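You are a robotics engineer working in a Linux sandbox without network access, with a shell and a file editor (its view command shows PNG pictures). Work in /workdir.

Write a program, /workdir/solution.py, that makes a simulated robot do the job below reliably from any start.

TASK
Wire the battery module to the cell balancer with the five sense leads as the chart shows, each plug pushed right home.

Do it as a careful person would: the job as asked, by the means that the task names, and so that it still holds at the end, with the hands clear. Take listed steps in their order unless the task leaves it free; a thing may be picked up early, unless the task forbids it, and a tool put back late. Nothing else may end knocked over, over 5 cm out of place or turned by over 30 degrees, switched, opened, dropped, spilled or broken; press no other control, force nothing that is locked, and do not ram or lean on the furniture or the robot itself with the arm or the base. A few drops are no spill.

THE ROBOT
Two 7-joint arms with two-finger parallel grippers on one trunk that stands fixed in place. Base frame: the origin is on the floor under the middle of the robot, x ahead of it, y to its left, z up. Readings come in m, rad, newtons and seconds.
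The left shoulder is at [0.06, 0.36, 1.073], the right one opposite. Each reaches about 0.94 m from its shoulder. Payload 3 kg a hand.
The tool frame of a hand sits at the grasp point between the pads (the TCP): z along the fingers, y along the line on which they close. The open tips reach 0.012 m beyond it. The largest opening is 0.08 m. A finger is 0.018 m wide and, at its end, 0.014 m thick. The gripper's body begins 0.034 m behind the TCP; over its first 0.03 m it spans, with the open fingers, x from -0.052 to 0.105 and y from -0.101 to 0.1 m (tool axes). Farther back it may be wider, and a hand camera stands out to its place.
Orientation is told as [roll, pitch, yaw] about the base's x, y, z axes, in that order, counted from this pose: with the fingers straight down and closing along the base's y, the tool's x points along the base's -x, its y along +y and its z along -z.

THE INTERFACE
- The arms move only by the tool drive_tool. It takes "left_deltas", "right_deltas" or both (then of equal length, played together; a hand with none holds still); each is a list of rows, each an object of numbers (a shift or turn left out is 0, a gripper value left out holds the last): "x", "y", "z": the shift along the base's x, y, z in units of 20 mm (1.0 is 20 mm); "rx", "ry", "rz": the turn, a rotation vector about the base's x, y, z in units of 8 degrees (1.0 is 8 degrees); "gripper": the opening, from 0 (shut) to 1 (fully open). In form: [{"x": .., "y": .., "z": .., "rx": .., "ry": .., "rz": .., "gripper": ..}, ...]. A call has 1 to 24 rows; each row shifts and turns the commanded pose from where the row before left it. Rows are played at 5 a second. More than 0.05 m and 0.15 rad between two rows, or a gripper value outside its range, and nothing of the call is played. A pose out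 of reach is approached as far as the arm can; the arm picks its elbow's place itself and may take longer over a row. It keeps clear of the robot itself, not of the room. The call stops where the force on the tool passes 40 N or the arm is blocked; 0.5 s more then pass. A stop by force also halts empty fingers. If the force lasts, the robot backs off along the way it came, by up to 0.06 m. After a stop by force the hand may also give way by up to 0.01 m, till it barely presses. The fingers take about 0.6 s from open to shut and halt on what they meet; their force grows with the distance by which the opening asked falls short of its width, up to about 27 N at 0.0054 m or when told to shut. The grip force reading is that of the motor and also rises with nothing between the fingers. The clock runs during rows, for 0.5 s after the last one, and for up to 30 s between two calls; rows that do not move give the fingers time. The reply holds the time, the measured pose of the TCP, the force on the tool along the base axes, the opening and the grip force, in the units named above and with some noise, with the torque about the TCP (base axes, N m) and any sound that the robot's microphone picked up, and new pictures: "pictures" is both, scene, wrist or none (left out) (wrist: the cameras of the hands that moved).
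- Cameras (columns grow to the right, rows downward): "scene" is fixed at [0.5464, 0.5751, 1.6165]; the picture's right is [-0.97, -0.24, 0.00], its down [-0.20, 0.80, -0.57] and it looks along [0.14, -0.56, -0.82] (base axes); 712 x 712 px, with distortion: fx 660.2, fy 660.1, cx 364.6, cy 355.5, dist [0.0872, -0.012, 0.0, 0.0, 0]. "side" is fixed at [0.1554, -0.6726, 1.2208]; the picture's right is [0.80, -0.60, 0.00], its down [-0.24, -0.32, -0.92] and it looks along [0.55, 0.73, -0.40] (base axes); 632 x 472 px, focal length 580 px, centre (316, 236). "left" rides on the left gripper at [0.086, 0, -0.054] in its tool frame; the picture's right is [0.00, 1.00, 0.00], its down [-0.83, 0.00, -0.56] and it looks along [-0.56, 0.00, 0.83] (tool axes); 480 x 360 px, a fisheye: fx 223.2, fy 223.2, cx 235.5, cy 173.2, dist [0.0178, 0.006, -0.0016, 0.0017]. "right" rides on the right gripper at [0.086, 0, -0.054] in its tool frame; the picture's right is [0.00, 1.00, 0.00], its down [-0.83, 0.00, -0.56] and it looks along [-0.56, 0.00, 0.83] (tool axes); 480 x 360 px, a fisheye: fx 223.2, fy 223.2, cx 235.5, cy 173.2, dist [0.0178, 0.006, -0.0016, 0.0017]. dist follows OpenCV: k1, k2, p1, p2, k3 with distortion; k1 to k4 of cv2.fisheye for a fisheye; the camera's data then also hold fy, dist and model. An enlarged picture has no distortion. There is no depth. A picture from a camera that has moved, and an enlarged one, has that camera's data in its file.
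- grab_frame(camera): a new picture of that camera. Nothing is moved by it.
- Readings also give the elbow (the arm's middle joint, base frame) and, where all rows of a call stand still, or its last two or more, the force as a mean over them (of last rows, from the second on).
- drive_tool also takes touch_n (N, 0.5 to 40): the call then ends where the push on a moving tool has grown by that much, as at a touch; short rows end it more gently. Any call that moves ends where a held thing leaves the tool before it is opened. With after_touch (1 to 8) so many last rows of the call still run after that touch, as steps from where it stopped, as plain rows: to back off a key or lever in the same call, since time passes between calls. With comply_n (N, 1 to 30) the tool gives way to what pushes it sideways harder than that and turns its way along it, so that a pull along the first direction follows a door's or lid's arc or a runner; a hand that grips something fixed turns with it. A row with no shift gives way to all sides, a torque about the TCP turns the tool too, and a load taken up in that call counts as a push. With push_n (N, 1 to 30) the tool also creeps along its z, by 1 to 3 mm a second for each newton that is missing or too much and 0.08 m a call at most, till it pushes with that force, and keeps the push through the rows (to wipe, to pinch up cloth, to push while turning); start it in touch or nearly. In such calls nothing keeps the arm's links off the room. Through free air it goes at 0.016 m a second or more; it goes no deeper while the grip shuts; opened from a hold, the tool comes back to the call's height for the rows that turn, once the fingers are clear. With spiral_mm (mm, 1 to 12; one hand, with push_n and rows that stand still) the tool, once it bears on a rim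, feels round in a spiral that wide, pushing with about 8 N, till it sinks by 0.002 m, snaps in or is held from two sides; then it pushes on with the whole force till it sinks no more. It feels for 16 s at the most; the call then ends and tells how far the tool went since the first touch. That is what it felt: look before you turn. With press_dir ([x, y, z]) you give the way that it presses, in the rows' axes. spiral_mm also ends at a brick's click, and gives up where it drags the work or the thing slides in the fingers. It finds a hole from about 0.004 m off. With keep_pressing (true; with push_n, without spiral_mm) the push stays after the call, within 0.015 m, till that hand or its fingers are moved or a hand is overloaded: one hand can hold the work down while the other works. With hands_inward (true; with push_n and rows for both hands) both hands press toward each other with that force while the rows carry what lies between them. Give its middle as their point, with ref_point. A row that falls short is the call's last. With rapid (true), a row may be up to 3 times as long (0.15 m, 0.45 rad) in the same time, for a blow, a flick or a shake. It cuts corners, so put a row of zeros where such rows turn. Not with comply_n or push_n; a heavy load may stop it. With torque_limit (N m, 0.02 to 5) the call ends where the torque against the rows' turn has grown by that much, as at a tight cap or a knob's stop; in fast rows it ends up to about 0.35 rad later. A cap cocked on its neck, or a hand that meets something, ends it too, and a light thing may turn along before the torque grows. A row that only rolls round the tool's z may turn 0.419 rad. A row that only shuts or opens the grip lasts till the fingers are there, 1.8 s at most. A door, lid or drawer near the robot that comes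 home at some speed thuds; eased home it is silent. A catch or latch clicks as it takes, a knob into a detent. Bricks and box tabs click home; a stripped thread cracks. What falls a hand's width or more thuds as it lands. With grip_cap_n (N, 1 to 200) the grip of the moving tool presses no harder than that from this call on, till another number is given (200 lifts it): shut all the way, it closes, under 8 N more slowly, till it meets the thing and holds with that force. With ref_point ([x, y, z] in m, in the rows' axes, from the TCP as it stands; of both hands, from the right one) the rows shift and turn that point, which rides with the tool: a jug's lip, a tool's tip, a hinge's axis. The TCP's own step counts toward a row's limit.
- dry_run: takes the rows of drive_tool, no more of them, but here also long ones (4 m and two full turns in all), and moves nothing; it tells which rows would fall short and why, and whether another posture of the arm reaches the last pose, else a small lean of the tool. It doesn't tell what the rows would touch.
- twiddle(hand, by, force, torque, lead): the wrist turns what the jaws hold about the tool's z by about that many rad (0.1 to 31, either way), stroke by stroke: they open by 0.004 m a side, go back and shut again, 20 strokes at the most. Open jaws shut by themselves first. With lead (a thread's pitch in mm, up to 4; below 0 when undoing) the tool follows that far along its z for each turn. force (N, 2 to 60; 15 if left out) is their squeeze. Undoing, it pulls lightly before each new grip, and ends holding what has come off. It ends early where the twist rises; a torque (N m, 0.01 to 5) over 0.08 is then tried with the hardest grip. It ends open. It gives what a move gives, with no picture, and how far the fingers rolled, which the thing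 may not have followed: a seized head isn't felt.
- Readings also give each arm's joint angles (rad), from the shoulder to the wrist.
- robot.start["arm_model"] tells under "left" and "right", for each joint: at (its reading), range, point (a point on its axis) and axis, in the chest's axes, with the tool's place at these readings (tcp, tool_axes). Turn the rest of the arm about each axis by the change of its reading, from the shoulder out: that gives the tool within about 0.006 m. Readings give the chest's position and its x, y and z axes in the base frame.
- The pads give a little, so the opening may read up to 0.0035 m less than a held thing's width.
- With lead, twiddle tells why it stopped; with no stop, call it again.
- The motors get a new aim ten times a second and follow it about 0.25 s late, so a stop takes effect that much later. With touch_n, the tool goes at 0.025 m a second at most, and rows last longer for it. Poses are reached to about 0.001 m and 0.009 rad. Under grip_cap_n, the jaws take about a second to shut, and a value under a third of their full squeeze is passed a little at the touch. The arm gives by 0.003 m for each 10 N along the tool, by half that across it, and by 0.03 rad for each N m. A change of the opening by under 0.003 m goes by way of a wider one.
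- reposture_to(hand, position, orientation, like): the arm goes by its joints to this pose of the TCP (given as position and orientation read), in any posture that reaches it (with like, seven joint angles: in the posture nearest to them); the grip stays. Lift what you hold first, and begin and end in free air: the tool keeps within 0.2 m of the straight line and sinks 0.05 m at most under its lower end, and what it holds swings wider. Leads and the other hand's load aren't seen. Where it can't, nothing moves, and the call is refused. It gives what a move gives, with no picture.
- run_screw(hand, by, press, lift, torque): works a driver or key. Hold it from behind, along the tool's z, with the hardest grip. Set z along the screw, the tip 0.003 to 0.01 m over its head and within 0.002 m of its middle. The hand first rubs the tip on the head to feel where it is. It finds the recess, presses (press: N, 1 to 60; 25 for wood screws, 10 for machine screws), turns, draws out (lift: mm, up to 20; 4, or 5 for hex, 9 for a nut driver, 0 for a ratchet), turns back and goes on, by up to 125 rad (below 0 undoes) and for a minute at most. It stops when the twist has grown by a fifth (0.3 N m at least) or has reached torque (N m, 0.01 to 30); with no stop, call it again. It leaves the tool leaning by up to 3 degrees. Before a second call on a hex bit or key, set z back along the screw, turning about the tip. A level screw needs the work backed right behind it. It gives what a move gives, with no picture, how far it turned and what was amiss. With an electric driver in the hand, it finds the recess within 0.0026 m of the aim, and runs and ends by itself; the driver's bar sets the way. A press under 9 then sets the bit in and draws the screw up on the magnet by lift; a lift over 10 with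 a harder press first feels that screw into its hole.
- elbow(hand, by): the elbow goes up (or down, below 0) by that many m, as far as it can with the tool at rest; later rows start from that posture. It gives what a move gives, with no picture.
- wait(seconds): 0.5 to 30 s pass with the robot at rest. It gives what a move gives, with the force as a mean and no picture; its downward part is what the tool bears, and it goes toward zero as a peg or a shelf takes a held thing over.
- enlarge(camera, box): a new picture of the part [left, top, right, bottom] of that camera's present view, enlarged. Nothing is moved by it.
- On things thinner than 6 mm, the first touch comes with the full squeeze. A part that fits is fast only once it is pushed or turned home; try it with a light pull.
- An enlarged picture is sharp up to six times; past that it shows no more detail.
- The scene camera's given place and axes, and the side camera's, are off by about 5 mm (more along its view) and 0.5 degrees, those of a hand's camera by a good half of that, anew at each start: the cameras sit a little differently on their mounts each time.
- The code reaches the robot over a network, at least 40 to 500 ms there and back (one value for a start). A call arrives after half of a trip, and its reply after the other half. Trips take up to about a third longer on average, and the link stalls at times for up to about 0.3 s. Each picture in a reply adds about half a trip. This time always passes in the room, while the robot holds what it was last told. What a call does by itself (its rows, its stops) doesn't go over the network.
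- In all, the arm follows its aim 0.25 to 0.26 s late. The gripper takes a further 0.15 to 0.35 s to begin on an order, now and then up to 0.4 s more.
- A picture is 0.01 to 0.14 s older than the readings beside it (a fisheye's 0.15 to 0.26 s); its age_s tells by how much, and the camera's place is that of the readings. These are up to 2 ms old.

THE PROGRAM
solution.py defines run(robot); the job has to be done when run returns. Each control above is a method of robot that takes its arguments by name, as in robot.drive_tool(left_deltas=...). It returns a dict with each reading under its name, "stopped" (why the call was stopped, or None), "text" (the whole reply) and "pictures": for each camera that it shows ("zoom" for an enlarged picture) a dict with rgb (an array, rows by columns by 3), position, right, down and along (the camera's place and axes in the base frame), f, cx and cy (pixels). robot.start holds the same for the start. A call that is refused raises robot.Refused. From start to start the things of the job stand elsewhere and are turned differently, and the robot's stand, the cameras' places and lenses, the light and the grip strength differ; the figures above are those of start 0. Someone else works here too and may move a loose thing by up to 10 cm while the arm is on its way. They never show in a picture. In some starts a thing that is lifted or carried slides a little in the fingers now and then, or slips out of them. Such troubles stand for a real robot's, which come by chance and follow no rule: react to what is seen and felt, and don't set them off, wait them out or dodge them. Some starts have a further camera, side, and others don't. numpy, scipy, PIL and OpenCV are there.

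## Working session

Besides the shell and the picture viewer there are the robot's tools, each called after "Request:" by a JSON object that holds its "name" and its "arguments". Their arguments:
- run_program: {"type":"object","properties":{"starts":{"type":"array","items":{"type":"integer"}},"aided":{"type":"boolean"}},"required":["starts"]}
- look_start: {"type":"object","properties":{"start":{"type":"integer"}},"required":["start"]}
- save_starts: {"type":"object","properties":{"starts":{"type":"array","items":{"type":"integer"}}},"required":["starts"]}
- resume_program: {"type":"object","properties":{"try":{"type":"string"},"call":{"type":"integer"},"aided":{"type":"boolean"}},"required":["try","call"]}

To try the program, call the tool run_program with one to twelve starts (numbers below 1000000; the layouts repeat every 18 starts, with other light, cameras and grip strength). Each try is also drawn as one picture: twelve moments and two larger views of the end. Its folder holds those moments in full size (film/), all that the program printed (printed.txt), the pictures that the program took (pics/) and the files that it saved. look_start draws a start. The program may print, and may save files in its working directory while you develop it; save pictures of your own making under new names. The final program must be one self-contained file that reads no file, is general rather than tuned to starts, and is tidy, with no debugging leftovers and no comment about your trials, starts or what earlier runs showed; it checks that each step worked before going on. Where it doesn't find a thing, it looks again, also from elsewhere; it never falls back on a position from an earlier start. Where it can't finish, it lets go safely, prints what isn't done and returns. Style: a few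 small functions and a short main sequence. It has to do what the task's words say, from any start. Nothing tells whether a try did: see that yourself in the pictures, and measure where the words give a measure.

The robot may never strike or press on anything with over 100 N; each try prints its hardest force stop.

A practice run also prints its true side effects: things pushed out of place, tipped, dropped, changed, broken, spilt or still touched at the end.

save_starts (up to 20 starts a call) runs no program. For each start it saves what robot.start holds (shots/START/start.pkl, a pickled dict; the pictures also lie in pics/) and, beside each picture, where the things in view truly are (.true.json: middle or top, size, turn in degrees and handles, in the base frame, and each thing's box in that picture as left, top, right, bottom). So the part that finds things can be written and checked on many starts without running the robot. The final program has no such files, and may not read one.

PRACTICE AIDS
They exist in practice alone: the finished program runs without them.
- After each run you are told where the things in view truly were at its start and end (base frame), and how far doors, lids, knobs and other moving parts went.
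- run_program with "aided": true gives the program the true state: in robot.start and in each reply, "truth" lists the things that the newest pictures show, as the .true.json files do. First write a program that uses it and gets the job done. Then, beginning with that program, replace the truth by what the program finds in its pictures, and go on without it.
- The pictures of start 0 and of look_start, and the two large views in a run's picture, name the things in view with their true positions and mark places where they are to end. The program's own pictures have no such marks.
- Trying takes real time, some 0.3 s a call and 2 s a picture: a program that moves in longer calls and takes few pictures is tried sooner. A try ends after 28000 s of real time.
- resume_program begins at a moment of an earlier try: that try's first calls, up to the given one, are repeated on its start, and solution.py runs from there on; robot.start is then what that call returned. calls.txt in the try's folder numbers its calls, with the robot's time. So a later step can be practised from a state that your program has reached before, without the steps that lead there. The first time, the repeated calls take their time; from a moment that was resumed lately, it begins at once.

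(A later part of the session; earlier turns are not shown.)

Request:
{"name": "run_program", "arguments": {"starts": [27,28,29,30]}}

```text
start 27: the program ran to its end; ended at 20 s after 17 calls; force stops 0; side effects: none; picture: runs/008_start27/film.png
truly, at the start (base frame, m): black sense lead middle [0.641, 0.173, 0.742]; black plug middle [0.642, 0.444, 0.747], turned 179.0 degrees; black plug middle [0.634, -0.096, 0.747], turned -175.0 degrees; white sense lead middle [0.603, 0.213, 0.742]; white plug middle [0.607, 0.485, 0.747], turned 179.0 degrees; white plug middle [0.599, -0.059, 0.747], turned 179.0 degrees; yellow sense lead middle [0.716, 0.207, 0.743]; yellow plug middle [0.709, 0.479, 0.747], turned -179.0 degrees; yellow plug middle [0.722, -0.065, 0.747], turned -179.0 degrees; blue sense lead middle [0.64, 0.027, 0.743]; blue plug middle [0.623, 0.293, 0.747], turned 166.0 degrees; blue plug middle [0.66, -0.242, 0.747], turned -176.0 degrees; red sense lead middle [0.712, 0.05, 0.742]; red plug middle [0.677, 0.32, 0.747], turned -173.0 degrees; red plug middle [0.747, -0.22, 0.747], turned -173.0 degrees; wiring chart middle [1.043, -0.104, 0.902], turned -117.0 degrees
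truly, at the end (base frame, m): black sense lead middle [0.641, 0.173, 0.742]; black plug middle [0.642, 0.444, 0.747], turned 179.0 degrees; black plug middle [0.634, -0.096, 0.747], turned -175.0 degrees; white sense lead middle [0.603, 0.213, 0.742]; white plug middle [0.607, 0.485, 0.747], turned 179.0 degrees; white plug middle [0.599, -0.059, 0.747], turned 179.0 degrees; yellow sense lead middle [0.716, 0.207, 0.743]; yellow plug middle [0.709, 0.479, 0.747], turned -179.0 degrees; yellow plug middle [0.722, -0.065, 0.747], turned -179.0 degrees; blue sense lead middle [0.64, 0.027, 0.743]; blue plug middle [0.623, 0.293, 0.747], turned 166.0 degrees; blue plug middle [0.66, -0.242, 0.747], turned -176.0 degrees; red sense lead middle [0.712, 0.05, 0.742]; red plug middle [0.677, 0.32, 0.747], turned -173.0 degrees; red plug middle [0.747, -0.22, 0.747], turned -173.0 degrees; wiring chart middle [1.043, -0.104, 0.902], turned -117.0 degrees
left Panel(centre=array([0.7729, 0.2746, 0.7904]), yaw=np.float64(0.14947196021224843)) [ 0.4328 -0.0967  8.3535  6.9206 -0.1146 -1.7428] 0.07423714782260049
right Panel(centre=array([ 0.7749, -0.0252,  0.7899]), yaw=np.float64(0.06688960556062526)) [ 1.3158  0.0124 -4.3386  3.3484  2.5492  2.9042] 0.12039833936594846

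start 28: the program ran to its end; ended at 20 s after 17 calls; force stops 0; side effects: none; picture: runs/008_start28/film.png
truly, at the start (base frame, m): black sense lead middle [0.667, 0.211, 0.742]; black plug middle [0.661, 0.483, 0.747], turned -179.0 degrees; black plug middle [0.672, -0.061, 0.747], turned -179.0 degrees; white sense lead middle [0.598, 0.189, 0.742]; white plug middle [0.621, 0.46, 0.747], turned 175.0 degrees; white plug middle [0.574, -0.082, 0.747], turned 175.0 degrees; yellow sense lead middle [0.732, 0.183, 0.742]; yellow plug middle [0.741, 0.452, 0.747], turned -178.0 degrees; yellow plug middle [0.726, -0.087, 0.747], turned 178.0 degrees; blue sense lead middle [0.625, 0.105, 0.742]; blue plug middle [0.632, 0.377, 0.747], turned 178.0 degrees; blue plug middle [0.618, -0.167, 0.747], turned 178.0 degrees; red sense lead middle [0.704, -0.024, 0.743]; red plug middle [0.751, 0.234, 0.747], turned 153.0 degrees; red plug middle [0.691, -0.292, 0.747], turned 174.0 degrees
truly, at the end (base frame, m): black sense lead middle [0.667, 0.211, 0.742]; black plug middle [0.661, 0.483, 0.747], turned -179.0 degrees; black plug middle [0.672, -0.061, 0.747], turned -179.0 degrees; white sense lead middle [0.598, 0.189, 0.742]; white plug middle [0.621, 0.46, 0.747], turned 175.0 degrees; white plug middle [0.574, -0.082, 0.747], turned 175.0 degrees; yellow sense lead middle [0.732, 0.183, 0.742]; yellow plug middle [0.741, 0.452, 0.747], turned -178.0 degrees; yellow plug middle [0.726, -0.087, 0.747], turned 178.0 degrees; blue sense lead middle [0.625, 0.105, 0.742]; blue plug middle [0.632, 0.377, 0.747], turned 178.0 degrees; blue plug middle [0.618, -0.167, 0.747], turned 178.0 degrees; red sense lead middle [0.704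, -0.024, 0.743]; red plug middle [0.751, 0.234, 0.747], turned 153.0 degrees; red plug middle [0.691, -0.292, 0.747], turned 174.0 degrees
left Panel(centre=array([0.7733, 0.2749, 0.7916]), yaw=np.float64(-0.06755743016297085)) [-1.1919  0.9601  3.1466 -2.101  -1.2426  3.7287] 0.04355835276135167
right Panel(centre=array([ 0.7736, -0.024 ,  0.7892]), yaw=np.float64(-0.05925689709008016)) [ 0.8951 -0.0325 -4.5815 -2.8131 -4.0525 -0.6463] 0.09386252981445864

start 29: the program ran to its end; ended at 16 s after 17 calls; force stops 0; side effects: none; picture: runs/008_start29/film.png
truly, at the start (base frame, m): black sense lead middle [0.659, 0.223, 0.742]; black plug middle [0.665, 0.495, 0.747], turned 179.0 degrees; black plug middle [0.649, -0.049, 0.747], turned 176.0 degrees; white sense lead middle [0.593, 0.163, 0.742]; white plug middle [0.619, 0.433, 0.747], turned 175.0 degrees; white plug middle [0.57, -0.107, 0.747], turned 176.0 degrees; yellow sense lead middle [0.747, 0.089, 0.742]; yellow plug middle [0.738, 0.361, 0.747], turned -178.0 degrees; yellow plug middle [0.757, -0.183, 0.747], turned -178.0 degrees; blue sense lead middle [0.587, 0.018, 0.743]; blue plug middle [0.568, 0.281, 0.747], turned 165.0 degrees; blue plug middle [0.612, -0.25, 0.747], turned -173.0 degrees; red sense lead middle [0.674, 0.122, 0.742]; red plug middle [0.694, 0.393, 0.747], turned 175.0 degrees; red plug middle [0.65, -0.149, 0.747], turned 167.0 degrees
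truly, at the end (base frame, m): black sense lead middle [0.659, 0.223, 0.742]; black plug middle [0.665, 0.495, 0.747], turned 179.0 degrees; black plug middle [0.649, -0.049, 0.747], turned 176.0 degrees; white sense lead middle [0.593, 0.163, 0.742]; white plug middle [0.619, 0.433, 0.747], turned 175.0 degrees; white plug middle [0.57, -0.107, 0.747], turned 176.0 degrees; yellow sense lead middle [0.747, 0.089, 0.742]; yellow plug middle [0.738, 0.361, 0.747], turned -178.0 degrees; yellow plug middle [0.757, -0.183, 0.747], turned -178.0 degrees; blue sense lead middle [0.587, 0.018, 0.743]; blue plug middle [0.568, 0.281, 0.747], turned 165.0 degrees; blue plug middle [0.612, -0.25, 0.747], turned -173.0 degrees; red sense lead middle [0.674, 0.122, 0.742]; red plug middle [0.694, 0.393, 0.747], turned 175.0 degrees; red plug middle [0.65, -0.149, 0.747], turned 167.0 degrees; wiring chart middle [1.011, -0.185, 0.902], turned -93.0 degrees
left Panel(centre=array([0.7732, 0.276 , 0.789 ]), yaw=np.float64(0.7692136591710219)) [-1.3223  1.3896  5.4055  6.1433 -3.9024 -7.0019] 0.24464195258289578
right Panel(centre=array([ 0.7728, -0.0237,  0.7902]), yaw=np.float64(-0.2037605110410991)) [-1.7086  0.765  -5.4381 -5.6427  1.8318  3.6132] 0.10022123066048039

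start 30: the program ran to its end; ended at 15 s after 17 calls; force stops 0; side effects: none; picture: runs/008_start30/film.png
truly, at the start (base frame, m): black sense lead middle [0.642, 0.247, 0.742]; black plug middle [0.645, 0.519, 0.747], turned 179.0 degrees; black plug middle [0.638, -0.025, 0.747], turned 179.0 degrees; white sense lead middle [0.578, 0.148, 0.742]; white plug middle [0.583, 0.419, 0.747], turned 179.0 degrees; white plug middle [0.57, -0.123, 0.747], turned 180.0 degrees; yellow sense lead middle [0.714, 0.227, 0.742]; yellow plug middle [0.686, 0.498, 0.747], turned -174.0 degrees; yellow plug middle [0.741, -0.043, 0.747], turned -174.0 degrees; blue sense lead middle [0.58, 0.05, 0.743]; blue plug middle [0.563, 0.318, 0.747], turned 172.0 degrees; blue plug middle [0.582, -0.216, 0.747], turned 165.0 degrees; red sense lead middle [0.685, 0.128, 0.743]; red plug middle [0.607, 0.387, 0.747], turned -151.0 degrees; red plug middle [0.736, -0.139, 0.747], turned -170.0 degrees
truly, at the end (base frame, m): black sense lead middle [0.642, 0.247, 0.742]; black plug middle [0.645, 0.519, 0.747], turned 179.0 degrees; black plug middle [0.638, -0.025, 0.747], turned 179.0 degrees; white sense lead middle [0.578, 0.148, 0.742]; white plug middle [0.583, 0.419, 0.747], turned 179.0 degrees; white plug middle [0.57, -0.123, 0.747], turned 180.0 degrees; yellow sense lead middle [0.714, 0.227, 0.742]; yellow plug middle [0.686, 0.498, 0.747], turned -174.0 degrees; yellow plug middle [0.741, -0.043, 0.747], turned -174.0 degrees; blue sense lead middle [0.58, 0.05, 0.743]; blue plug middle [0.563, 0.318, 0.747], turned 172.0 degrees; blue plug middle [0.582, -0.216, 0.747], turned 165.0 degrees; red sense lead middle [0.685, 0.128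, 0.743]; red plug middle [0.607, 0.387, 0.747], turned -151.0 degrees; red plug middle [0.736, -0.139, 0.747], turned -170.0 degrees
left Panel(centre=array([0.7713, 0.3258, 0.7888]), yaw=np.float64(0.4289467711633718)) [ 0.5342 -5.21    7.975  -1.9057 -0.2089  0.1401] 0.27232255265040806
right Panel(centre=array([0.7747, 0.0262, 0.7902]), yaw=np.float64(-0.059946884722664594)) [-1.3253 -1.7962 -2.7198  1.6458  0.3072 -2.8995] 0.029727918971104828
```

```bash
cd /workdir/runs; cat 008_start27/log.txt; cat 008_*/printed.txt
```

```text
1 2.1 drive l 6 [0.5899, 0.3201, 0.9302] [0.0, -15.1, 0.1] F [0.0, 0.0, -1.4] w 0.0221 q [0.1, 0.1, -0.0, 2.5, -0.1, 0.3, 0.1]
1 2.1 drive r 6 [0.5897, -0.0788, 0.9287] [0.0, -15.0, -0.2] F [0.4, -1.0, 1.1] w 0.0217 q [0.4, 0.3, 0.1, 2.2, -0.3, 0.5, 0.8]
2 grab_frame left None
3 grab_frame right None
{'left': Panel(centre=array([0.7781, 0.2718, 0.79  ]), yaw=0), 'right': Panel(centre=array([ 0.7739, -0.0284,  0.79  ]), yaw=0)}
4 5.7 drive l 7 [0.6684, 0.3417, 0.8601] [0.0, -24.9, -35.1] F [0.7, 0.4, -0.1] w 0.0221 q [-0.4, 0.5, 0.5, 2.2, 0.3, 0.1, -1.0]
4 5.7 drive r 7 [0.6641, -0.0995, 0.8604] [-0.1, -24.9, 35.0] F [0.8, -0.8, -0.4] w 0.0217 q [0.0, 0.6, 0.3, 2.1, -0.3, 0.1, 0.0]
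5 enlarge left [164, 172, 337, 253]
6 enlarge right [141, 178, 301, 245]
7 9.2 drive l 9 [0.6679, 0.2411, 0.8496] [-0.1, -20.0, 19.8] F [0.4, -0.1, 0.1] w 0.0221 q [0.8, 0.6, -0.6, 2.2, 0.3, 0.2, 0.4]
7 9.2 drive r 9 [0.6644, 0.0022, 0.8505] [0.2, -20.2, -19.9] F [-0.8, 0.1, -1.2] w 0.0217 q [0.8, 0.7, -0.3, 1.8, -0.2, 0.5, 1.2]
8 enlarge left [126, 197, 315, 259]
9 enlarge right [150, 190, 348, 262]
10 13.9 drive l 7 [0.6475, 0.2715, 0.9304] [-0.1, -55.0, 0.5] F [0.5, -0.4, 0.1] w 0.0221 q [1.5, 0.9, -1.2, 2.2, 2.6, 0.3, -1.8]
10 13.9 drive r 7 [0.6437, -0.029, 0.9307] [-0.4, -54.8, 0.3] F [-0.3, 0.3, 0.5] w 0.0217 q [1.6, 1.0, -1.2, 2.1, -0.8, -0.3, 1.7]
11 enlarge left [141, 60, 328, 106]
12 enlarge right [141, 58, 330, 105]
13 grab_frame right None
14 enlarge right [99, 57, 372, 330]
15 18.9 drive l 6 [0.5907, 0.3747, 0.9295] [0.0, -14.9, -0.1] F [-0.4, -0.3, 0.1] w 0.0221 q [1.4, 0.5, -1.3, 2.4, 0.9, 0.5, -0.7]
15 18.9 drive r 6 [0.5901, -0.1254, 0.9298] [0.2, -15.3, 0.0] F [-1.0, -0.2, 0.5] w 0.0217 q [0.6, 0.2, -0.2, 2.3, -0.2, 0.4, 0.6]
16 grab_frame left None
17 grab_frame right None
left Panel(centre=array([0.7729, 0.2746, 0.7904]), yaw=np.float64(0.14947196021224843)) [ 0.4328 -0.0967  8.3535  6.9206 -0.1146 -1.7428] 0.07423714782260049
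right Panel(centre=array([ 0.7749, -0.0252,  0.7899]), yaw=np.float64(0.06688960556062526)) [ 1.3158  0.0124 -4.3386  3.3484  2.5492  2.9042] 0.12039833936594846
left Panel(centre=array([0.7733, 0.2749, 0.7916]), yaw=np.float64(-0.06755743016297085)) [-1.1919  0.9601  3.1466 -2.101  -1.2426  3.7287] 0.04355835276135167
right Panel(centre=array([ 0.7736, -0.024 ,  0.7892]), yaw=np.float64(-0.05925689709008016)) [ 0.8951 -0.0325 -4.5815 -2.8131 -4.0525 -0.6463] 0.09386252981445864
left Panel(centre=array([0.7732, 0.276 , 0.789 ]), yaw=np.float64(0.7692136591710219)) [-1.3223  1.3896  5.4055  6.1433 -3.9024 -7.0019] 0.24464195258289578
right Panel(centre=array([ 0.7728, -0.0237,  0.7902]), yaw=np.float64(-0.2037605110410991)) [-1.7086  0.765  -5.4381 -5.6427  1.8318  3.6132] 0.10022123066048039
left Panel(centre=array([0.7713, 0.3258, 0.7888]), yaw=np.float64(0.4289467711633718)) [ 0.5342 -5.21    7.975  -1.9057 -0.2089  0.1401] 0.27232255265040806
right Panel(centre=array([0.7747, 0.0262, 0.7902]), yaw=np.float64(-0.059946884722664594)) [-1.3253 -1.7962 -2.7198  1.6458  0.3072 -2.8995] 0.029727918971104828
```

```bash
cd /workdir; ls; ls src dev runs; cat src/a_base.py; cat src/b_sockets.py
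```

```text
dev
pics
runs
shots
solution.py
src
start0
view
dev:
base.py
cam.py
devwrap.py
e1.py
e2.py
e3.py
e4.py
e5.py
e6.py
e7.py
lib0.py
mont.py
show.py
t_col.py
t_dim.py
t_sock.py
tr.py

runs:
002_start0
003_start0
004_start0
005_start0
006_start18
006_start19
006_start20
006_start21
006_start22
006_start23
006_start24
006_start25
006_start26
007_start0
008_start27
008_start28
008_start29
008_start30

src:
a_base.py
b_sockets.py
"""Wire the battery module to the cell balancer with the five sense leads.

A hand's place is written [x, y, z, yaw, tilt], angles in degrees. At yaw 0 the hand faces along +x
with its camera behind it; tilt swings the fingers from straight down toward the way it faces.
"""
from dataclasses import dataclass, field

import cv2
import numpy as np
from scipy import ndimage, optimize
from scipy.spatial.transform import Rotation

COLOURS = ('black', 'white', 'yellow', 'blue', 'red')
HANDS = ('left', 'right')
SIDE = {'left': 1, 'right': -1}
OTHER = {'left': 'right', 'right': 'left'}
LABEL = {'left': 'B', 'right': 'IN '}      # the left hand serves the module, the right one the balancer
UP = np.array([0.0, 0.0, 1.0])
DOWN = np.diag([-1.0, 1.0, -1.0])
CUBE = np.array([[x, y, z] for x in (-.5, .5) for y in (-.5, .5) for z in (-.5, .5)])

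# Sizes of the parts (m)
PITCH, RING, SOCKET_HEIGHT = 0.040, 0.009, 0.050
BODY = np.array([0.030, 0.012, 0.014])     # a plug's body: length, width, height
PIN, SLEEVE = 0.014, 0.011
MAT = np.array([0.78, 1.0, 0.77])          # the bench mat's colour in neutral light

# The grasp
TILT = 18.0
BEHIND = 0.005                             # the TCP takes the body this far behind its middle
TIP_GAP = 0.0045                           # fingertips stop above leads that lie on the bench
OPENING = 0.022


class Trouble(Exception):
    """A step that did not work."""


def heading(yaw):
    return np.array([np.cos(np.radians(yaw)), np.sin(np.radians(yaw)), 0.0])


def frame(yaw, rise=0.0):
    """Axes (as columns) of a thing that points along yaw, its nose raised by rise."""
    return Rotation.from_euler('ZY', [yaw, -rise], degrees=True).as_matrix()


def wrap(angle):
    return (angle + 180) % 360 - 180


# ---------------------------------------------------------------- cameras

def project(pic, points):
    """Pixels at which points of the base frame appear."""
    x, y, z = np.moveaxis((points - pic['position']) @ pic['axes'], -1, 0)
    if pic.get('model') == 'fisheye':
        r = np.hypot(x, y) + 1e-12
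        t = np.arctan2(r, z)
        scale = t * np.polyval([*pic['dist'][::-1], 1], t * t) / r
    else:
        scale = 1 / np.maximum(z, 1e-3)
    return np.stack([pic['cx'] + pic['f'] * x * scale, pic['cy'] + pic.get('fy', pic['f']) * y * scale], -1)


def sample(pic, image, points):
    """Values of an image at the pixels where the points appear (0 outside it)."""
    uv = project(pic, points).astype(np.float32)
    flat = cv2.remap(image, uv.reshape(len(uv), -1, 2), None, cv2.INTER_LINEAR)
    return flat.reshape(uv.shape[:-1] + image.shape[2:])


def remounted(pic, error):
    """The picture's camera, put right by a mounting error (shift and turn in its own axes)."""
    return {**pic, 'position': pic['position'] + pic['axes'] @ error[:3],
            'axes': pic['axes'] @ Rotation.from_rotvec(error[3:]).as_matrix()}


def with_axes(pic):
    return {**pic, 'axes': np.column_stack([pic['right'], pic['down'], pic['along']])}


# ---------------------------------------------------------------- the robot

class Rig:
    """The robot, its newest readings and what is known of its hand cameras."""

    def __init__(self, robot):
        self.robot, self.now, self.heard = robot, robot.start, []
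        self.error = {hand: np.zeros(6) for hand in HANDS}
        self.mount = {}
        for hand in HANDS:
            pic, (position, axes) = with_axes(robot.start['pictures'][hand]), self.pose(hand)
            self.mount[hand] = {**pic, 'position': (pic['position'] - position) @ axes, 'axes': axes.T @ pic['axes']}

    def pose(self, hand):
        turn = Rotation.from_euler('xyz', self.now[hand + '_orientation']).as_matrix()
        return np.array(self.now[hand + '_position']), turn @ DOWN

    def place(self, hand):
        position, axes = self.pose(hand)
        yaw, _, pitch = Rotation.from_matrix(axes @ DOWN).as_euler('ZXY', degrees=True)
        return np.array([*position, yaw, -pitch])

    def width(self, hand):
        return self.now[hand + '_gripper_width']

    def drive(self, rows, **options):
        self.now = self.robot.drive_tool(**{hand + '_deltas': r for hand, r in rows.items()}, **options)
        self.heard += [line for line in self.now['text'].split('\n') if line.startswith('heard')]
        return self.now['stopped']

    def rows(self, hand, route, step):
        """Rows that take the hand from where it is through the places of the route."""
        (position, axes), start, rows = self.pose(hand), self.place(hand), []
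        for goal in np.array(route, float):
            way = goal - start
            count = int(np.ceil(max(np.linalg.norm(way[:3]) / step, np.linalg.norm(way[3:]) / 8.2, 1)))
            for at in np.linspace(start, goal, count + 1)[1:]:
                new = frame(*at[3:]) @ DOWN
                turn = Rotation.from_matrix(new @ axes.T).as_rotvec(degrees=True)
                rows.append(dict(zip(('x', 'y', 'z', 'rx', 'ry', 'rz'),
                                     np.r_[(at[:3] - position) / 0.02, turn / 8].tolist())))
                position, axes = at[:3], new
            start = goal
        return rows

    def move(self, routes, opening=None, step=0.045, rest=0, **options):
        """Play a route for each hand named, then rest for some rows. Returns why it stopped, or None."""
        rows = {hand: self.rows(hand, route, step) for hand, route in routes.items()}
        count = max(map(len, rows.values())) + rest
        for own in rows.values():
            own += [{} for _ in range(count - len(own))]
            if opening is not None:
                own[0]['gripper'] = opening / 0.08
        for first in range(0, count, 24):
            stopped = self.drive({hand: own[first:first + 24] for hand, own in rows.items()}, **options)
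            if stopped:
                return stopped
        return None

    def go(self, hand, *route, **options):
        """Move one hand through free air and make sure that it got there."""
        stopped = self.move({hand: route}, **options)
        miss = self.place(hand) - route[-1]
        if stopped or np.linalg.norm(miss[:3]) > 0.015 or max(abs(wrap(miss[3:]))) > 4:
            raise Trouble(f'the {hand} hand did not reach its place ({stopped})')

    def grip(self, hand, opening):
        self.drive({hand: [{'gripper': opening / 0.08}]})

    def look(self, hand, points=None, margin=0.0):
        """A picture by the hand's camera; with points, one enlarged round them by a margin (m)."""
        if points is None:
            pic = self.robot.grab_frame(camera=hand)['pictures'][hand]
        else:
            (position, axes), mount = self.pose(hand), self.mount[hand]
            camera = remounted({**mount, 'position': position + axes @ mount['position'],
                                'axes': axes @ mount['axes']}, self.error[hand])
            uv = project(camera, np.reshape(points, (-1, 3)))
            pad = margin * camera['f'] / np.linalg.norm(np.reshape(points, (-1, 3))[0] - camera['position'])
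            size = np.array(mount['rgb'].shape[1::-1])
            low = np.clip(uv.min(0) - pad, 0, size - 40)
            high = np.clip(uv.max(0) + pad, low + 40, size)
            pic = self.robot.enlarge(camera=hand, box=[int(v) for v in (*low, *high)])['pictures']['zoom']
        return remounted(with_axes(pic), self.error[hand])


# ---------------------------------------------------------------- sockets and chart

@dataclass
class Panel:
    """A row of five sockets; number 0 is the leftmost. Its yaw points into the panel."""
    centre: np.ndarray
    yaw: float

    def socket(self, number):
        return self.centre + (2 - number) * PITCH * heading(self.yaw + 90)

    @property
    def sockets(self):
        return np.array([self.socket(number) for number in range(5)])


def ring_image(pic, hand):
    """Brightness, signed so that the rings stand out: dark on the module, light on the balancer."""
    return -SIDE[hand] * np.log(pic['rgb'].astype(np.float32).mean(2) + 10)


def find_panel(pic, hand, height=0.79, step=0.002):
    """The rough place of a row of five rings ahead of the camera, or None."""
    xs = pic['position'][0] + np.arange(0.12, 0.48, step)
    ys = pic['position'][1] + np.arange(-0.35, 0.35, step)
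    grid = np.stack(np.meshgrid(xs, ys, [height], indexing='ij'), -1)[:, :, 0]
    image = ring_image(pic, hand)
    spokes = [np.array([0, np.cos(a), np.sin(a)]) * RING for a in np.arange(8) * np.pi / 4]
    contrast = [sample(pic, image, grid + 0.6 * s) - sample(pic, image, grid + 1.5 * s) for s in spokes]
    contrast = np.sort(contrast, 0)[:4].mean(0)
    best = (0.2, None)
    for yaw in range(-16, 17, 2):
        five = np.array([ndimage.shift(contrast, heading(yaw + 90)[:2] * k * PITCH / step, order=1)
                         for k in range(-2, 3)])
        score = (five.min(0) + five.mean(0)) / 2
        i, j = np.unravel_index(score.argmax(), score.shape)
        if score[i, j] > best[0]:
            best = (score[i, j], Panel(grid[i, j], yaw))
    return best[1]


def ring_pixels(pic, hand, panel, step=0.00012):
    """The pixels of the five rings' middles, each sought near where the panel puts it."""
    span, inner = np.arange(-170, 171) * step, np.arange(-92, 93) * step
    radius = np.hypot(*np.meshgrid(inner, inner)) - RING
    template = (-radius * np.exp(-(radius / 0.0008) ** 2 / 2)).astype(np.float32)
    across, image, found = heading(panel.yaw + 90), ring_image(pic, hand), []
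    for socket in panel.sockets:
        grid = socket + span[:, None, None] * UP + span[None, :, None] * across
        match = cv2.matchTemplate(sample(pic, image, grid), template, cv2.TM_CCOEFF)
        found.append(grid[92:-92, 92:-92][np.unravel_index(match.argmax(), match.shape)])
    return project(pic, np.array(found))


def fit_panel(pics, hand, panel):
    """The panel and the camera's mounting error that explain all views, and what is left over (pixels)."""
    def misses(v):
        sockets = Panel(v[:3], v[3]).sockets
        return np.ravel([project(remounted(pic, v[4:]), sockets) - uv for pic, uv in zip(pics, seen)])

    v = np.r_[panel.centre, panel.yaw, np.zeros(6)]
    for _ in range(2):
        seen = [ring_pixels(remounted(pic, v[4:]), hand, Panel(v[:3], v[3])) for pic in pics]
        v = optimize.least_squares(lambda v: np.r_[misses(v) / 0.4, v[4:7] / 0.004, v[7:] / 0.008], v,
                                   loss='soft_l1', x_scale=[1e-3] * 3 + [1] + [1e-3] * 6).x
    return Panel(v[:3], v[3]), v[4:], np.median(abs(misses(v)))
```

```bash
cd /workdir; cat dev/devwrap.py dev/e7.py dev/mont.py dev/show.py dev/t_col.py; cat shots/0/pics/*scene.true.json | head -c 5000
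```

```text
import pickle, time
class Spy:
    """Development only: logs every call and keeps the pictures."""
    def __init__(s, robot):
        s._r = robot; s.start = robot.start; s.Refused = robot.Refused; s.n = 0; s.tag = ''; s.last = robot.start
        s.log = open('log.txt', 'w')
    def note(s, *a):
        s.log.write(' '.join(str(x) for x in a) + '\n'); s.log.flush()
    def __getattr__(s, name):
        f = getattr(s._r, name)
        def call(**kw):
            r = f(**kw); s.n += 1
            if 'left_position' in r: s.last = r
            if r.get('pictures'):
                pickle.dump((r, s.last), open(f'p{s.n:03d}.pkl', 'wb')); s.note(s.n, name, kw.get('camera'), kw.get('box'))
            elif 'left_position' in r:
                hs = [h for h in HANDS if h + '_deltas' in kw] or HANDS
                extra = [l for l in r['text'].split('\n') if not l.startswith(('left', 'right', 'chest', 'time_s'))]
                for h in hs:
                    o = np.degrees(r[h + '_orientation']).round(1)
                    s.note(s.n, r['time_s'], name[:5], h[0], len(kw.get(h + '_deltas', [])), r[h + '_position'], o.tolist(), 'F', r[h + '_contact_force'], 'w', r[h + '_gripper_width'], 'q', np.round(r[h + '_joint angles'], 1).tolist(), *extra)
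            else: s.note(s.n, name, r['text'].replace('\n', ' | '))
            return r
        return call
np.set_printoptions(precision=4, suppress=True, linewidth=200)
def run(robot):
    robot = Spy(robot); rig = Rig(robot)
    rig.move({h: [[0.59, 0.12 + SIDE[h] * 0.2, 0.93, 0, 15]] for h in HANDS}, rest=1, opening=OPENING)
    panels = {h: find_panel(rig.look(h), h) for h in HANDS}
    robot.note(panels)
    pics = {h: [] for h in HANDS}
    for back, out, up, yaw, tilt in [(0.11, 0.07, 0.07, -35, 25), (0.11, -0.03, 0.06, 20, 20), (0.13, 0.0, 0.14, 0, 55)]:
        rig.move({h: [[*(panels[h].centre + [-back, SIDE[h] * out, up]), SIDE[h] * yaw, tilt]] for h in HANDS}, rest=2)
        for h in HANDS: pics[h].append(rig.look(h, panels[h].sockets, 0.025))
    rig.look('right'); rig.look('right', [[1.04, panels['right'].centre[1], 0.93]], 0.3)
    for h in HANDS:
        panels[h], rig.error[h], left = fit_panel(pics[h], h, panels[h])
        print(h, panels[h], rig.error[h] * 1e3, left)
    pickle.dump((panels['left'].__dict__, panels['right'].__dict__, rig.error), open('cal.pkl', 'wb'))
    rig.move({h: [[0.59, panels[h].centre[1] + SIDE[h] * 0.1, 0.93, 0, 15]] for h in HANDS}, rest=1)
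    for h in HANDS: rig.look(h)
import pickle,sys,numpy as np,cv2
def load(i): return pickle.load(open(f'/workdir/shots/{i}/start.pkl','rb'))
def mont(ims,cols,name):
    h=max(i.shape[0] for i in ims);w=max(i.shape[1] for i in ims)
    rows=(len(ims)+cols-1)//cols
    M=np.zeros((rows*h,cols*w,3),np.uint8)
    for k,i in enumerate(ims):
        if i.ndim==2: i=np.dstack([i]*3)
        M[k//cols*h:k//cols*h+i.shape[0],k%cols*w:k%cols*w+i.shape[1]]=i
    cv2.imwrite('/workdir/view/'+name,M[...,::-1])
if __name__=='__main__':
    for g in range(3):
        mont([load(i)['pictures']['scene']['rgb'] for i in range(g*6,g*6+6)],3,f'sc{g}.png')
    for i in range(18):
        s=load(i);print(i,list(s['pictures']),s['left_position'],s['right_position'],s['chest position'],s['pictures']['scene']['position'],s['pictures']['scene']['rgb'].shape,s['pictures']['left']['rgb'].shape,s['pictures']['left']['f'],s['pictures']['left'].get('model'))
import sys,pickle,glob
sys.path.insert(0,'/workdir/dev')
from mont import mont
ims=[]
for f in sys.argv[3:]:
    r=pickle.load(open(f,'rb'))[0]
    ims+= [p['rgb'] for p in r['pictures'].values()]
mont(ims,int(sys.argv[2]),sys.argv[1])
import sys; sys.path.insert(0,'/workdir/dev')
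from t_sock import *
from mont import load,mont
def truth(n):
    T={}
    for f in glob.glob(f'/workdir/shots/{n%18}/pics/*.true.json'):
        for t in json.load(open(f))['things']:
            if 'plug' in t['name']: T[(t['name'].split()[0],tuple(t['centre']))]=t
    return T
if __name__=='__main__':
  out={}
  for d in sorted(glob.glob('/workdir/runs/006_start*')):
    n=int(d.split('start')[1]); T=truth(n)
    P=pickle.load(open(d+'/v1.pkl','rb'))[0]['pictures']
    for h,pic in P.items():
        g=np.stack(np.meshgrid(np.arange(.55,.72,.005),np.arange(-.2,.2,.005)+pic['position'][1],[.74],indexing='ij'),-1)[:,:,0]
        tab=np.median(sample(pic,pic['rgb'],g).reshape(-1,3),0)
        s=f'{n} {h[0]} {tab} '
        for (c,p),t in T.items():
            if abs(p[1]-pic['position'][1])<0.22:
                u,v=np.round(project(pic,np.array(p))).astype(int)
                col=np.median(pic['rgb'][v-2:v+3,u-2:u+3].reshape(-1,3),0)
                out.setdefault(c,[]).append(col/tab)
        print(s)
  for c,v in out.items(): print(c,np.min(v,0),np.median(v,0),np.max(v,0)); v=np.log(np.array(v)+0.05); print('    r/g',np.sort(v[:,0]-v[:,1])[[0,-1]],'b/g',np.sort(v[:,2]-v[:,1])[[0,-1]])
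{"time_s": 0.0, "things": [{"name": "black sense lead", "centre": [0.662, 0.113, 0.743], "corners": [[0.709, -0.123, 0.751], [0.709, -0.123, 0.751], [0.658, 0.359, 0.747], [0.658, 0.359, 0.747]], "top_z": 0.751, "box": [321, 306, 385, 602]}, {"name": "black plug", "centre": [0.657, 0.384, 0.747], "size": [0.012, 0.014, 0.054], "yaw": -178.0, "tilt": 90, "foot_top_z": [0.74, 0.754], "box": [309, 601, 325, 648]}, {"name": "black plug", "centre": [0.722, -0.145, 0.752], "size": [0.012, 0.014, 0.054], "yaw": -148.0, "tilt": 91, "foot_top_z": [0.744, 0.76], "box": [361, 282, 373, 306]}, {"name": "white sense lead", "centre": [0.569, -0.017, 0.742], "corners": [[0.575, -0.264, 0.747], [0.575, -0.264, 0.747], [0.562, 0.23, 0.747], [0.562, 0.23, 0.747]], "top_z": 0.747, "box": [415, 261, 464, 521]}, {"name": "white plug", "centre": [0.562, 0.255, 0.747], "size": [0.012, 0.014, 0.054], "yaw": -179.0, "tilt": 90, "foot_top_z": [0.74, 0.754], "box": [407, 521, 420, 561]}, {"name": "white plug", "centre": [0.575, -0.289, 0.747], "size": [0.012, 0.014, 0.054], "yaw": -179.0, "tilt": 90, "foot_top_z": [0.74, 0.754], "box": [460, 240, 469, 263]}, {"name": "yellow sense lead", "centre": [0.726, 0.069, 0.742], "corners": [[0.721, -0.178, 0.747], [0.721, -0.178, 0.747], [0.731, 0.316, 0.747], [0.731, 0.316, 0.747]], "top_z": 0.747, "box": [277, 281, 372, 554]}, {"name": "yellow plug", "centre": [0.731, 0.341, 0.747], "size": [0.012, 0.014, 0.054], "yaw": 179.0, "tilt": 90, "foot_top_z": [0.74, 0.754], "box": [263, 554, 280, 596]}, {"name": "yellow plug", "centre": [0.72, -0.203, 0.747], "size": [0.012, 0.014, 0.054], "yaw": 179.0, "tilt": 90, "foot_top_z": [0.74, 0.754], "box": [369, 260, 380, 283]}, {"name": "blue sense lead", "centre": [0.663, -0.123, 0.742], "corners": [[0.697, -0.367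, 0.747], [0.697, -0.367, 0.747], [0.629, 0.122, 0.747], [0.629, 0.122, 0.747]], "top_z": 0.747, "box": [385, 210, 407, 441]}, {"name": "blue plug", "centre": [0.625, 0.146, 0.747], "size": [0.012, 0.014, 0.054], "yaw": -172.0, "tilt": 90, "foot_top_z": [0.74, 0.754], "box": [380, 441, 390, 475]}, {"name": "blue plug", "centre": [0.701, -0.392, 0.747], "size": [0.012, 0.014, 0.054], "yaw": -172.0, "tilt": 90, "foot_top_z": [0.74, 0.754], "box": [403, 192, 411, 211]}, {"name": "red sense lead", "centre": [0.674, -0.02, 0.743], "corners": [[0.648, -0.263, 0.747], [0.691, 0.224, 0.747], [0.691, 0.224, 0.747], [0.648, -0.263, 0.747]], "top_z": 0.747, "box": [325, 254, 423, 497]}, {"name": "red plug", "centre": [0.693, 0.249, 0.747], "size": [0.012, 0.014, 0.054], "yaw": 175.0, "tilt": 90, "foot_top_z": [0.74, 0.754], "box": [311, 496, 328, 533]}, {"name": "red plug", "centre": [0.646, -0.288, 0.747], "size": [0.012, 0.014, 0.054], "yaw": 175.0, "tilt": 90, "foot_top_z": [0.74, 0.754], "box": [419, 234, 431, 256]}]}
```

View /workdir/start0/pics/000_scene.png

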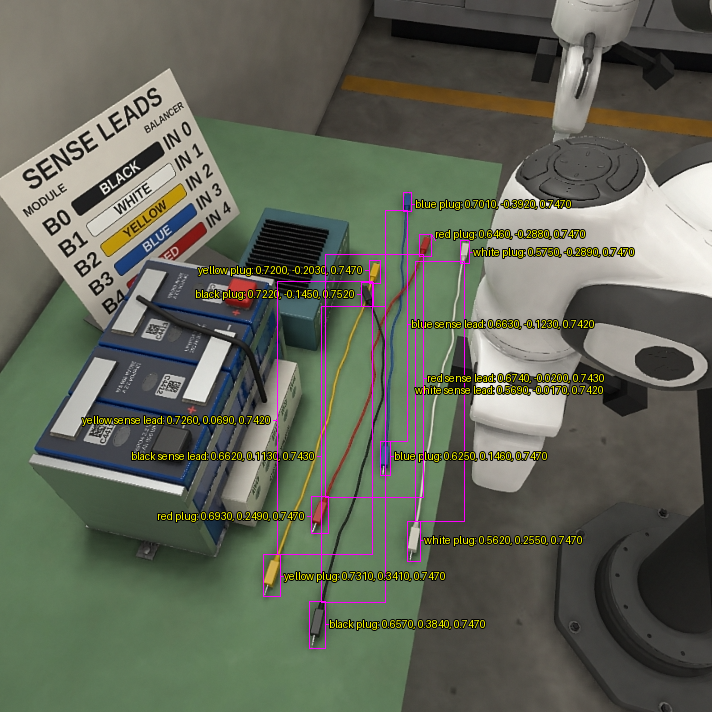

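```bash
cd /workdir; cat dev/t_sock.py dev/tr.py; ls view; cat runs/008_start27/log.txt; python3 -c "import matplotlib; print(matplotlib.__version__)"; nproc; free -g
```

```text
import sys,glob,json,time; sys.path.insert(0,'/workdir/dev')
from lib0 import *
from scipy import ndimage
np.set_printoptions(precision=3,suppress=True,linewidth=200)
def sample(pic, img, pts):
    uv = project(pic, pts).astype(np.float32)
    return cv2.remap(img, uv.reshape(uv.shape[0], -1, 2), None, cv2.INTER_LINEAR).reshape(uv.shape[:-1]+img.shape[2:])
def find_row(pic, sign):
    step = 0.002
    xs, ys = np.arange(0.68, 0.95, step), np.arange(-0.35, 0.35, step) + pic['position'][1]
    grid = np.stack(np.meshgrid(xs, ys, [0.79], indexing='ij'), -1)[:, :, 0]
    grey = np.log(pic['rgb'].astype(np.float32).mean(2) + 10)
    def ring(r): return np.array([sample(pic, grey, grid + [0, r*np.cos(a), r*np.sin(a)]) for a in np.arange(8)*np.pi/4])
    con = np.sort(sign * (ring(0.0055) - ring(0.0135)), 0)[:4].mean(0)
    best = []
    for yaw in np.radians(np.arange(-16, 17, 2)):
        five = np.sort([ndimage.shift(con, np.array([np.sin(yaw), -np.cos(yaw)]) * k*0.04/step, order=1) for k in range(-2, 3)], 0)
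        s = five[0]*0.5 + five.mean(0)*0.5
        i, j = np.unravel_index(s.argmax(), s.shape)
        best.append((s[i, j], xs[i], ys[j], np.degrees(yaw)))
    return np.array(max(best))
if __name__=='__main__':
  for d in sorted(glob.glob('/workdir/runs/00[67]_start*')):
    n=int(d.split('start')[1])%18
    P=pickle.load(open(d+'/v1.pkl','rb'))[0]['pictures']; P2=pickle.load(open(d+'/v2.pkl','rb'))[0]['pictures']
    m,b=find_row(P['left'],-1),find_row(P['right'],1)
    print(n,m,b,find_row(P2['left'],-1),find_row(P2['right'],1))
    T={}
    for f in glob.glob(f'/workdir/shots/{n}/pics/*.true.json'):
        for t in json.load(open(f))['things']:
            if 'plug' in t['name']: T.setdefault(t['name'][:3],set()).add(tuple(t['centre']))
    s='    '
    for k,v in T.items():
        r,l=sorted(v,key=lambda p:p[1])
        def rel(p,D):
            a=np.radians(D[3]); dx,dy=p[0]-D[1],p[1]-D[2]
            return -(dx*np.cos(a)+dy*np.sin(a)), -dx*np.sin(a)+dy*np.cos(a)
        s+='%s L(%3.0f,%4.0f) R(%3.0f,%4.0f) | '%(k,*(np.array(rel(l,m))*1e3),*(np.array(rel(r,b))*1e3))
    print(s)
import json,glob
names=set()
for i in range(18):
    T={}
    for f in glob.glob(f'shots/{i}/pics/*.true.json'):
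        for t in json.load(open(f))['things']:
            names.add(t['name'])
            if 'plug' in t['name']: T[(t['name'],tuple(t['centre']))]=t
    print(i,' '.join(f"{k[0][:3]}({k[1][0]:.2f},{k[1][1]:.2f},{k[1][2]:.3f},{t['yaw']:.0f})" for k,t in sorted(T.items(),key=lambda a:(a[0][1][1]<0,a[0][1][0]))))
print(names)
a.png
b.png
sc0.png
sc1.png
sc2.png
1 2.1 drive l 6 [0.5899, 0.3201, 0.9302] [0.0, -15.1, 0.1] F [0.0, 0.0, -1.4] w 0.0221 q [0.1, 0.1, -0.0, 2.5, -0.1, 0.3, 0.1]
1 2.1 drive r 6 [0.5897, -0.0788, 0.9287] [0.0, -15.0, -0.2] F [0.4, -1.0, 1.1] w 0.0217 q [0.4, 0.3, 0.1, 2.2, -0.3, 0.5, 0.8]
2 grab_frame left None
3 grab_frame right None
{'left': Panel(centre=array([0.7781, 0.2718, 0.79  ]), yaw=0), 'right': Panel(centre=array([ 0.7739, -0.0284,  0.79  ]), yaw=0)}
4 5.7 drive l 7 [0.6684, 0.3417, 0.8601] [0.0, -24.9, -35.1] F [0.7, 0.4, -0.1] w 0.0221 q [-0.4, 0.5, 0.5, 2.2, 0.3, 0.1, -1.0]
4 5.7 drive r 7 [0.6641, -0.0995, 0.8604] [-0.1, -24.9, 35.0] F [0.8, -0.8, -0.4] w 0.0217 q [0.0, 0.6, 0.3, 2.1, -0.3, 0.1, 0.0]
5 enlarge left [164, 172, 337, 253]
6 enlarge right [141, 178, 301, 245]
7 9.2 drive l 9 [0.6679, 0.2411, 0.8496] [-0.1, -20.0, 19.8] F [0.4, -0.1, 0.1] w 0.0221 q [0.8, 0.6, -0.6, 2.2, 0.3, 0.2, 0.4]
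7 9.2 drive r 9 [0.6644, 0.0022, 0.8505] [0.2, -20.2, -19.9] F [-0.8, 0.1, -1.2] w 0.0217 q [0.8, 0.7, -0.3, 1.8, -0.2, 0.5, 1.2]
8 enlarge left [126, 197, 315, 259]
9 enlarge right [150, 190, 348, 262]
10 13.9 drive l 7 [0.6475, 0.2715, 0.9304] [-0.1, -55.0, 0.5] F [0.5, -0.4, 0.1] w 0.0221 q [1.5, 0.9, -1.2, 2.2, 2.6, 0.3, -1.8]
10 13.9 drive r 7 [0.6437, -0.029, 0.9307] [-0.4, -54.8, 0.3] F [-0.3, 0.3, 0.5] w 0.0217 q [1.6, 1.0, -1.2, 2.1, -0.8, -0.3, 1.7]
11 enlarge left [141, 60, 328, 106]
12 enlarge right [141, 58, 330, 105]
13 grab_frame right None
14 enlarge right [99, 57, 372, 330]
15 18.9 drive l 6 [0.5907, 0.3747, 0.9295] [0.0, -14.9, -0.1] F [-0.4, -0.3, 0.1] w 0.0221 q [1.4, 0.5, -1.3, 2.4, 0.9, 0.5, -0.7]
15 18.9 drive r 6 [0.5901, -0.1254, 0.9298] [0.2, -15.3, 0.0] F [-1.0, -0.2, 0.5] w 0.0217 q [0.6, 0.2, -0.2, 2.3, -0.2, 0.4, 0.6]
16 grab_frame left None
17 grab_frame right None
2
               total        used        free      shared  buff/cache   available
Mem:               3           0           3           0           0           3
Swap:              0           0           0Traceback (most recent call last):
  File "<string>", line 1, in <module>
    import matplotlib; print(matplotlib.__version__)
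    ^^^^^^^^^^^^^^^^^
ModuleNotFoundError: No module named 'matplotlib'
```

```bash
cd /workdir; python3 dev/show.py a.png 4 runs/008_start27/p00[2356].pkl runs/008_start27/p00[89].pkl runs/008_start27/p01[123467].pkl
```

```text
(no output)
```

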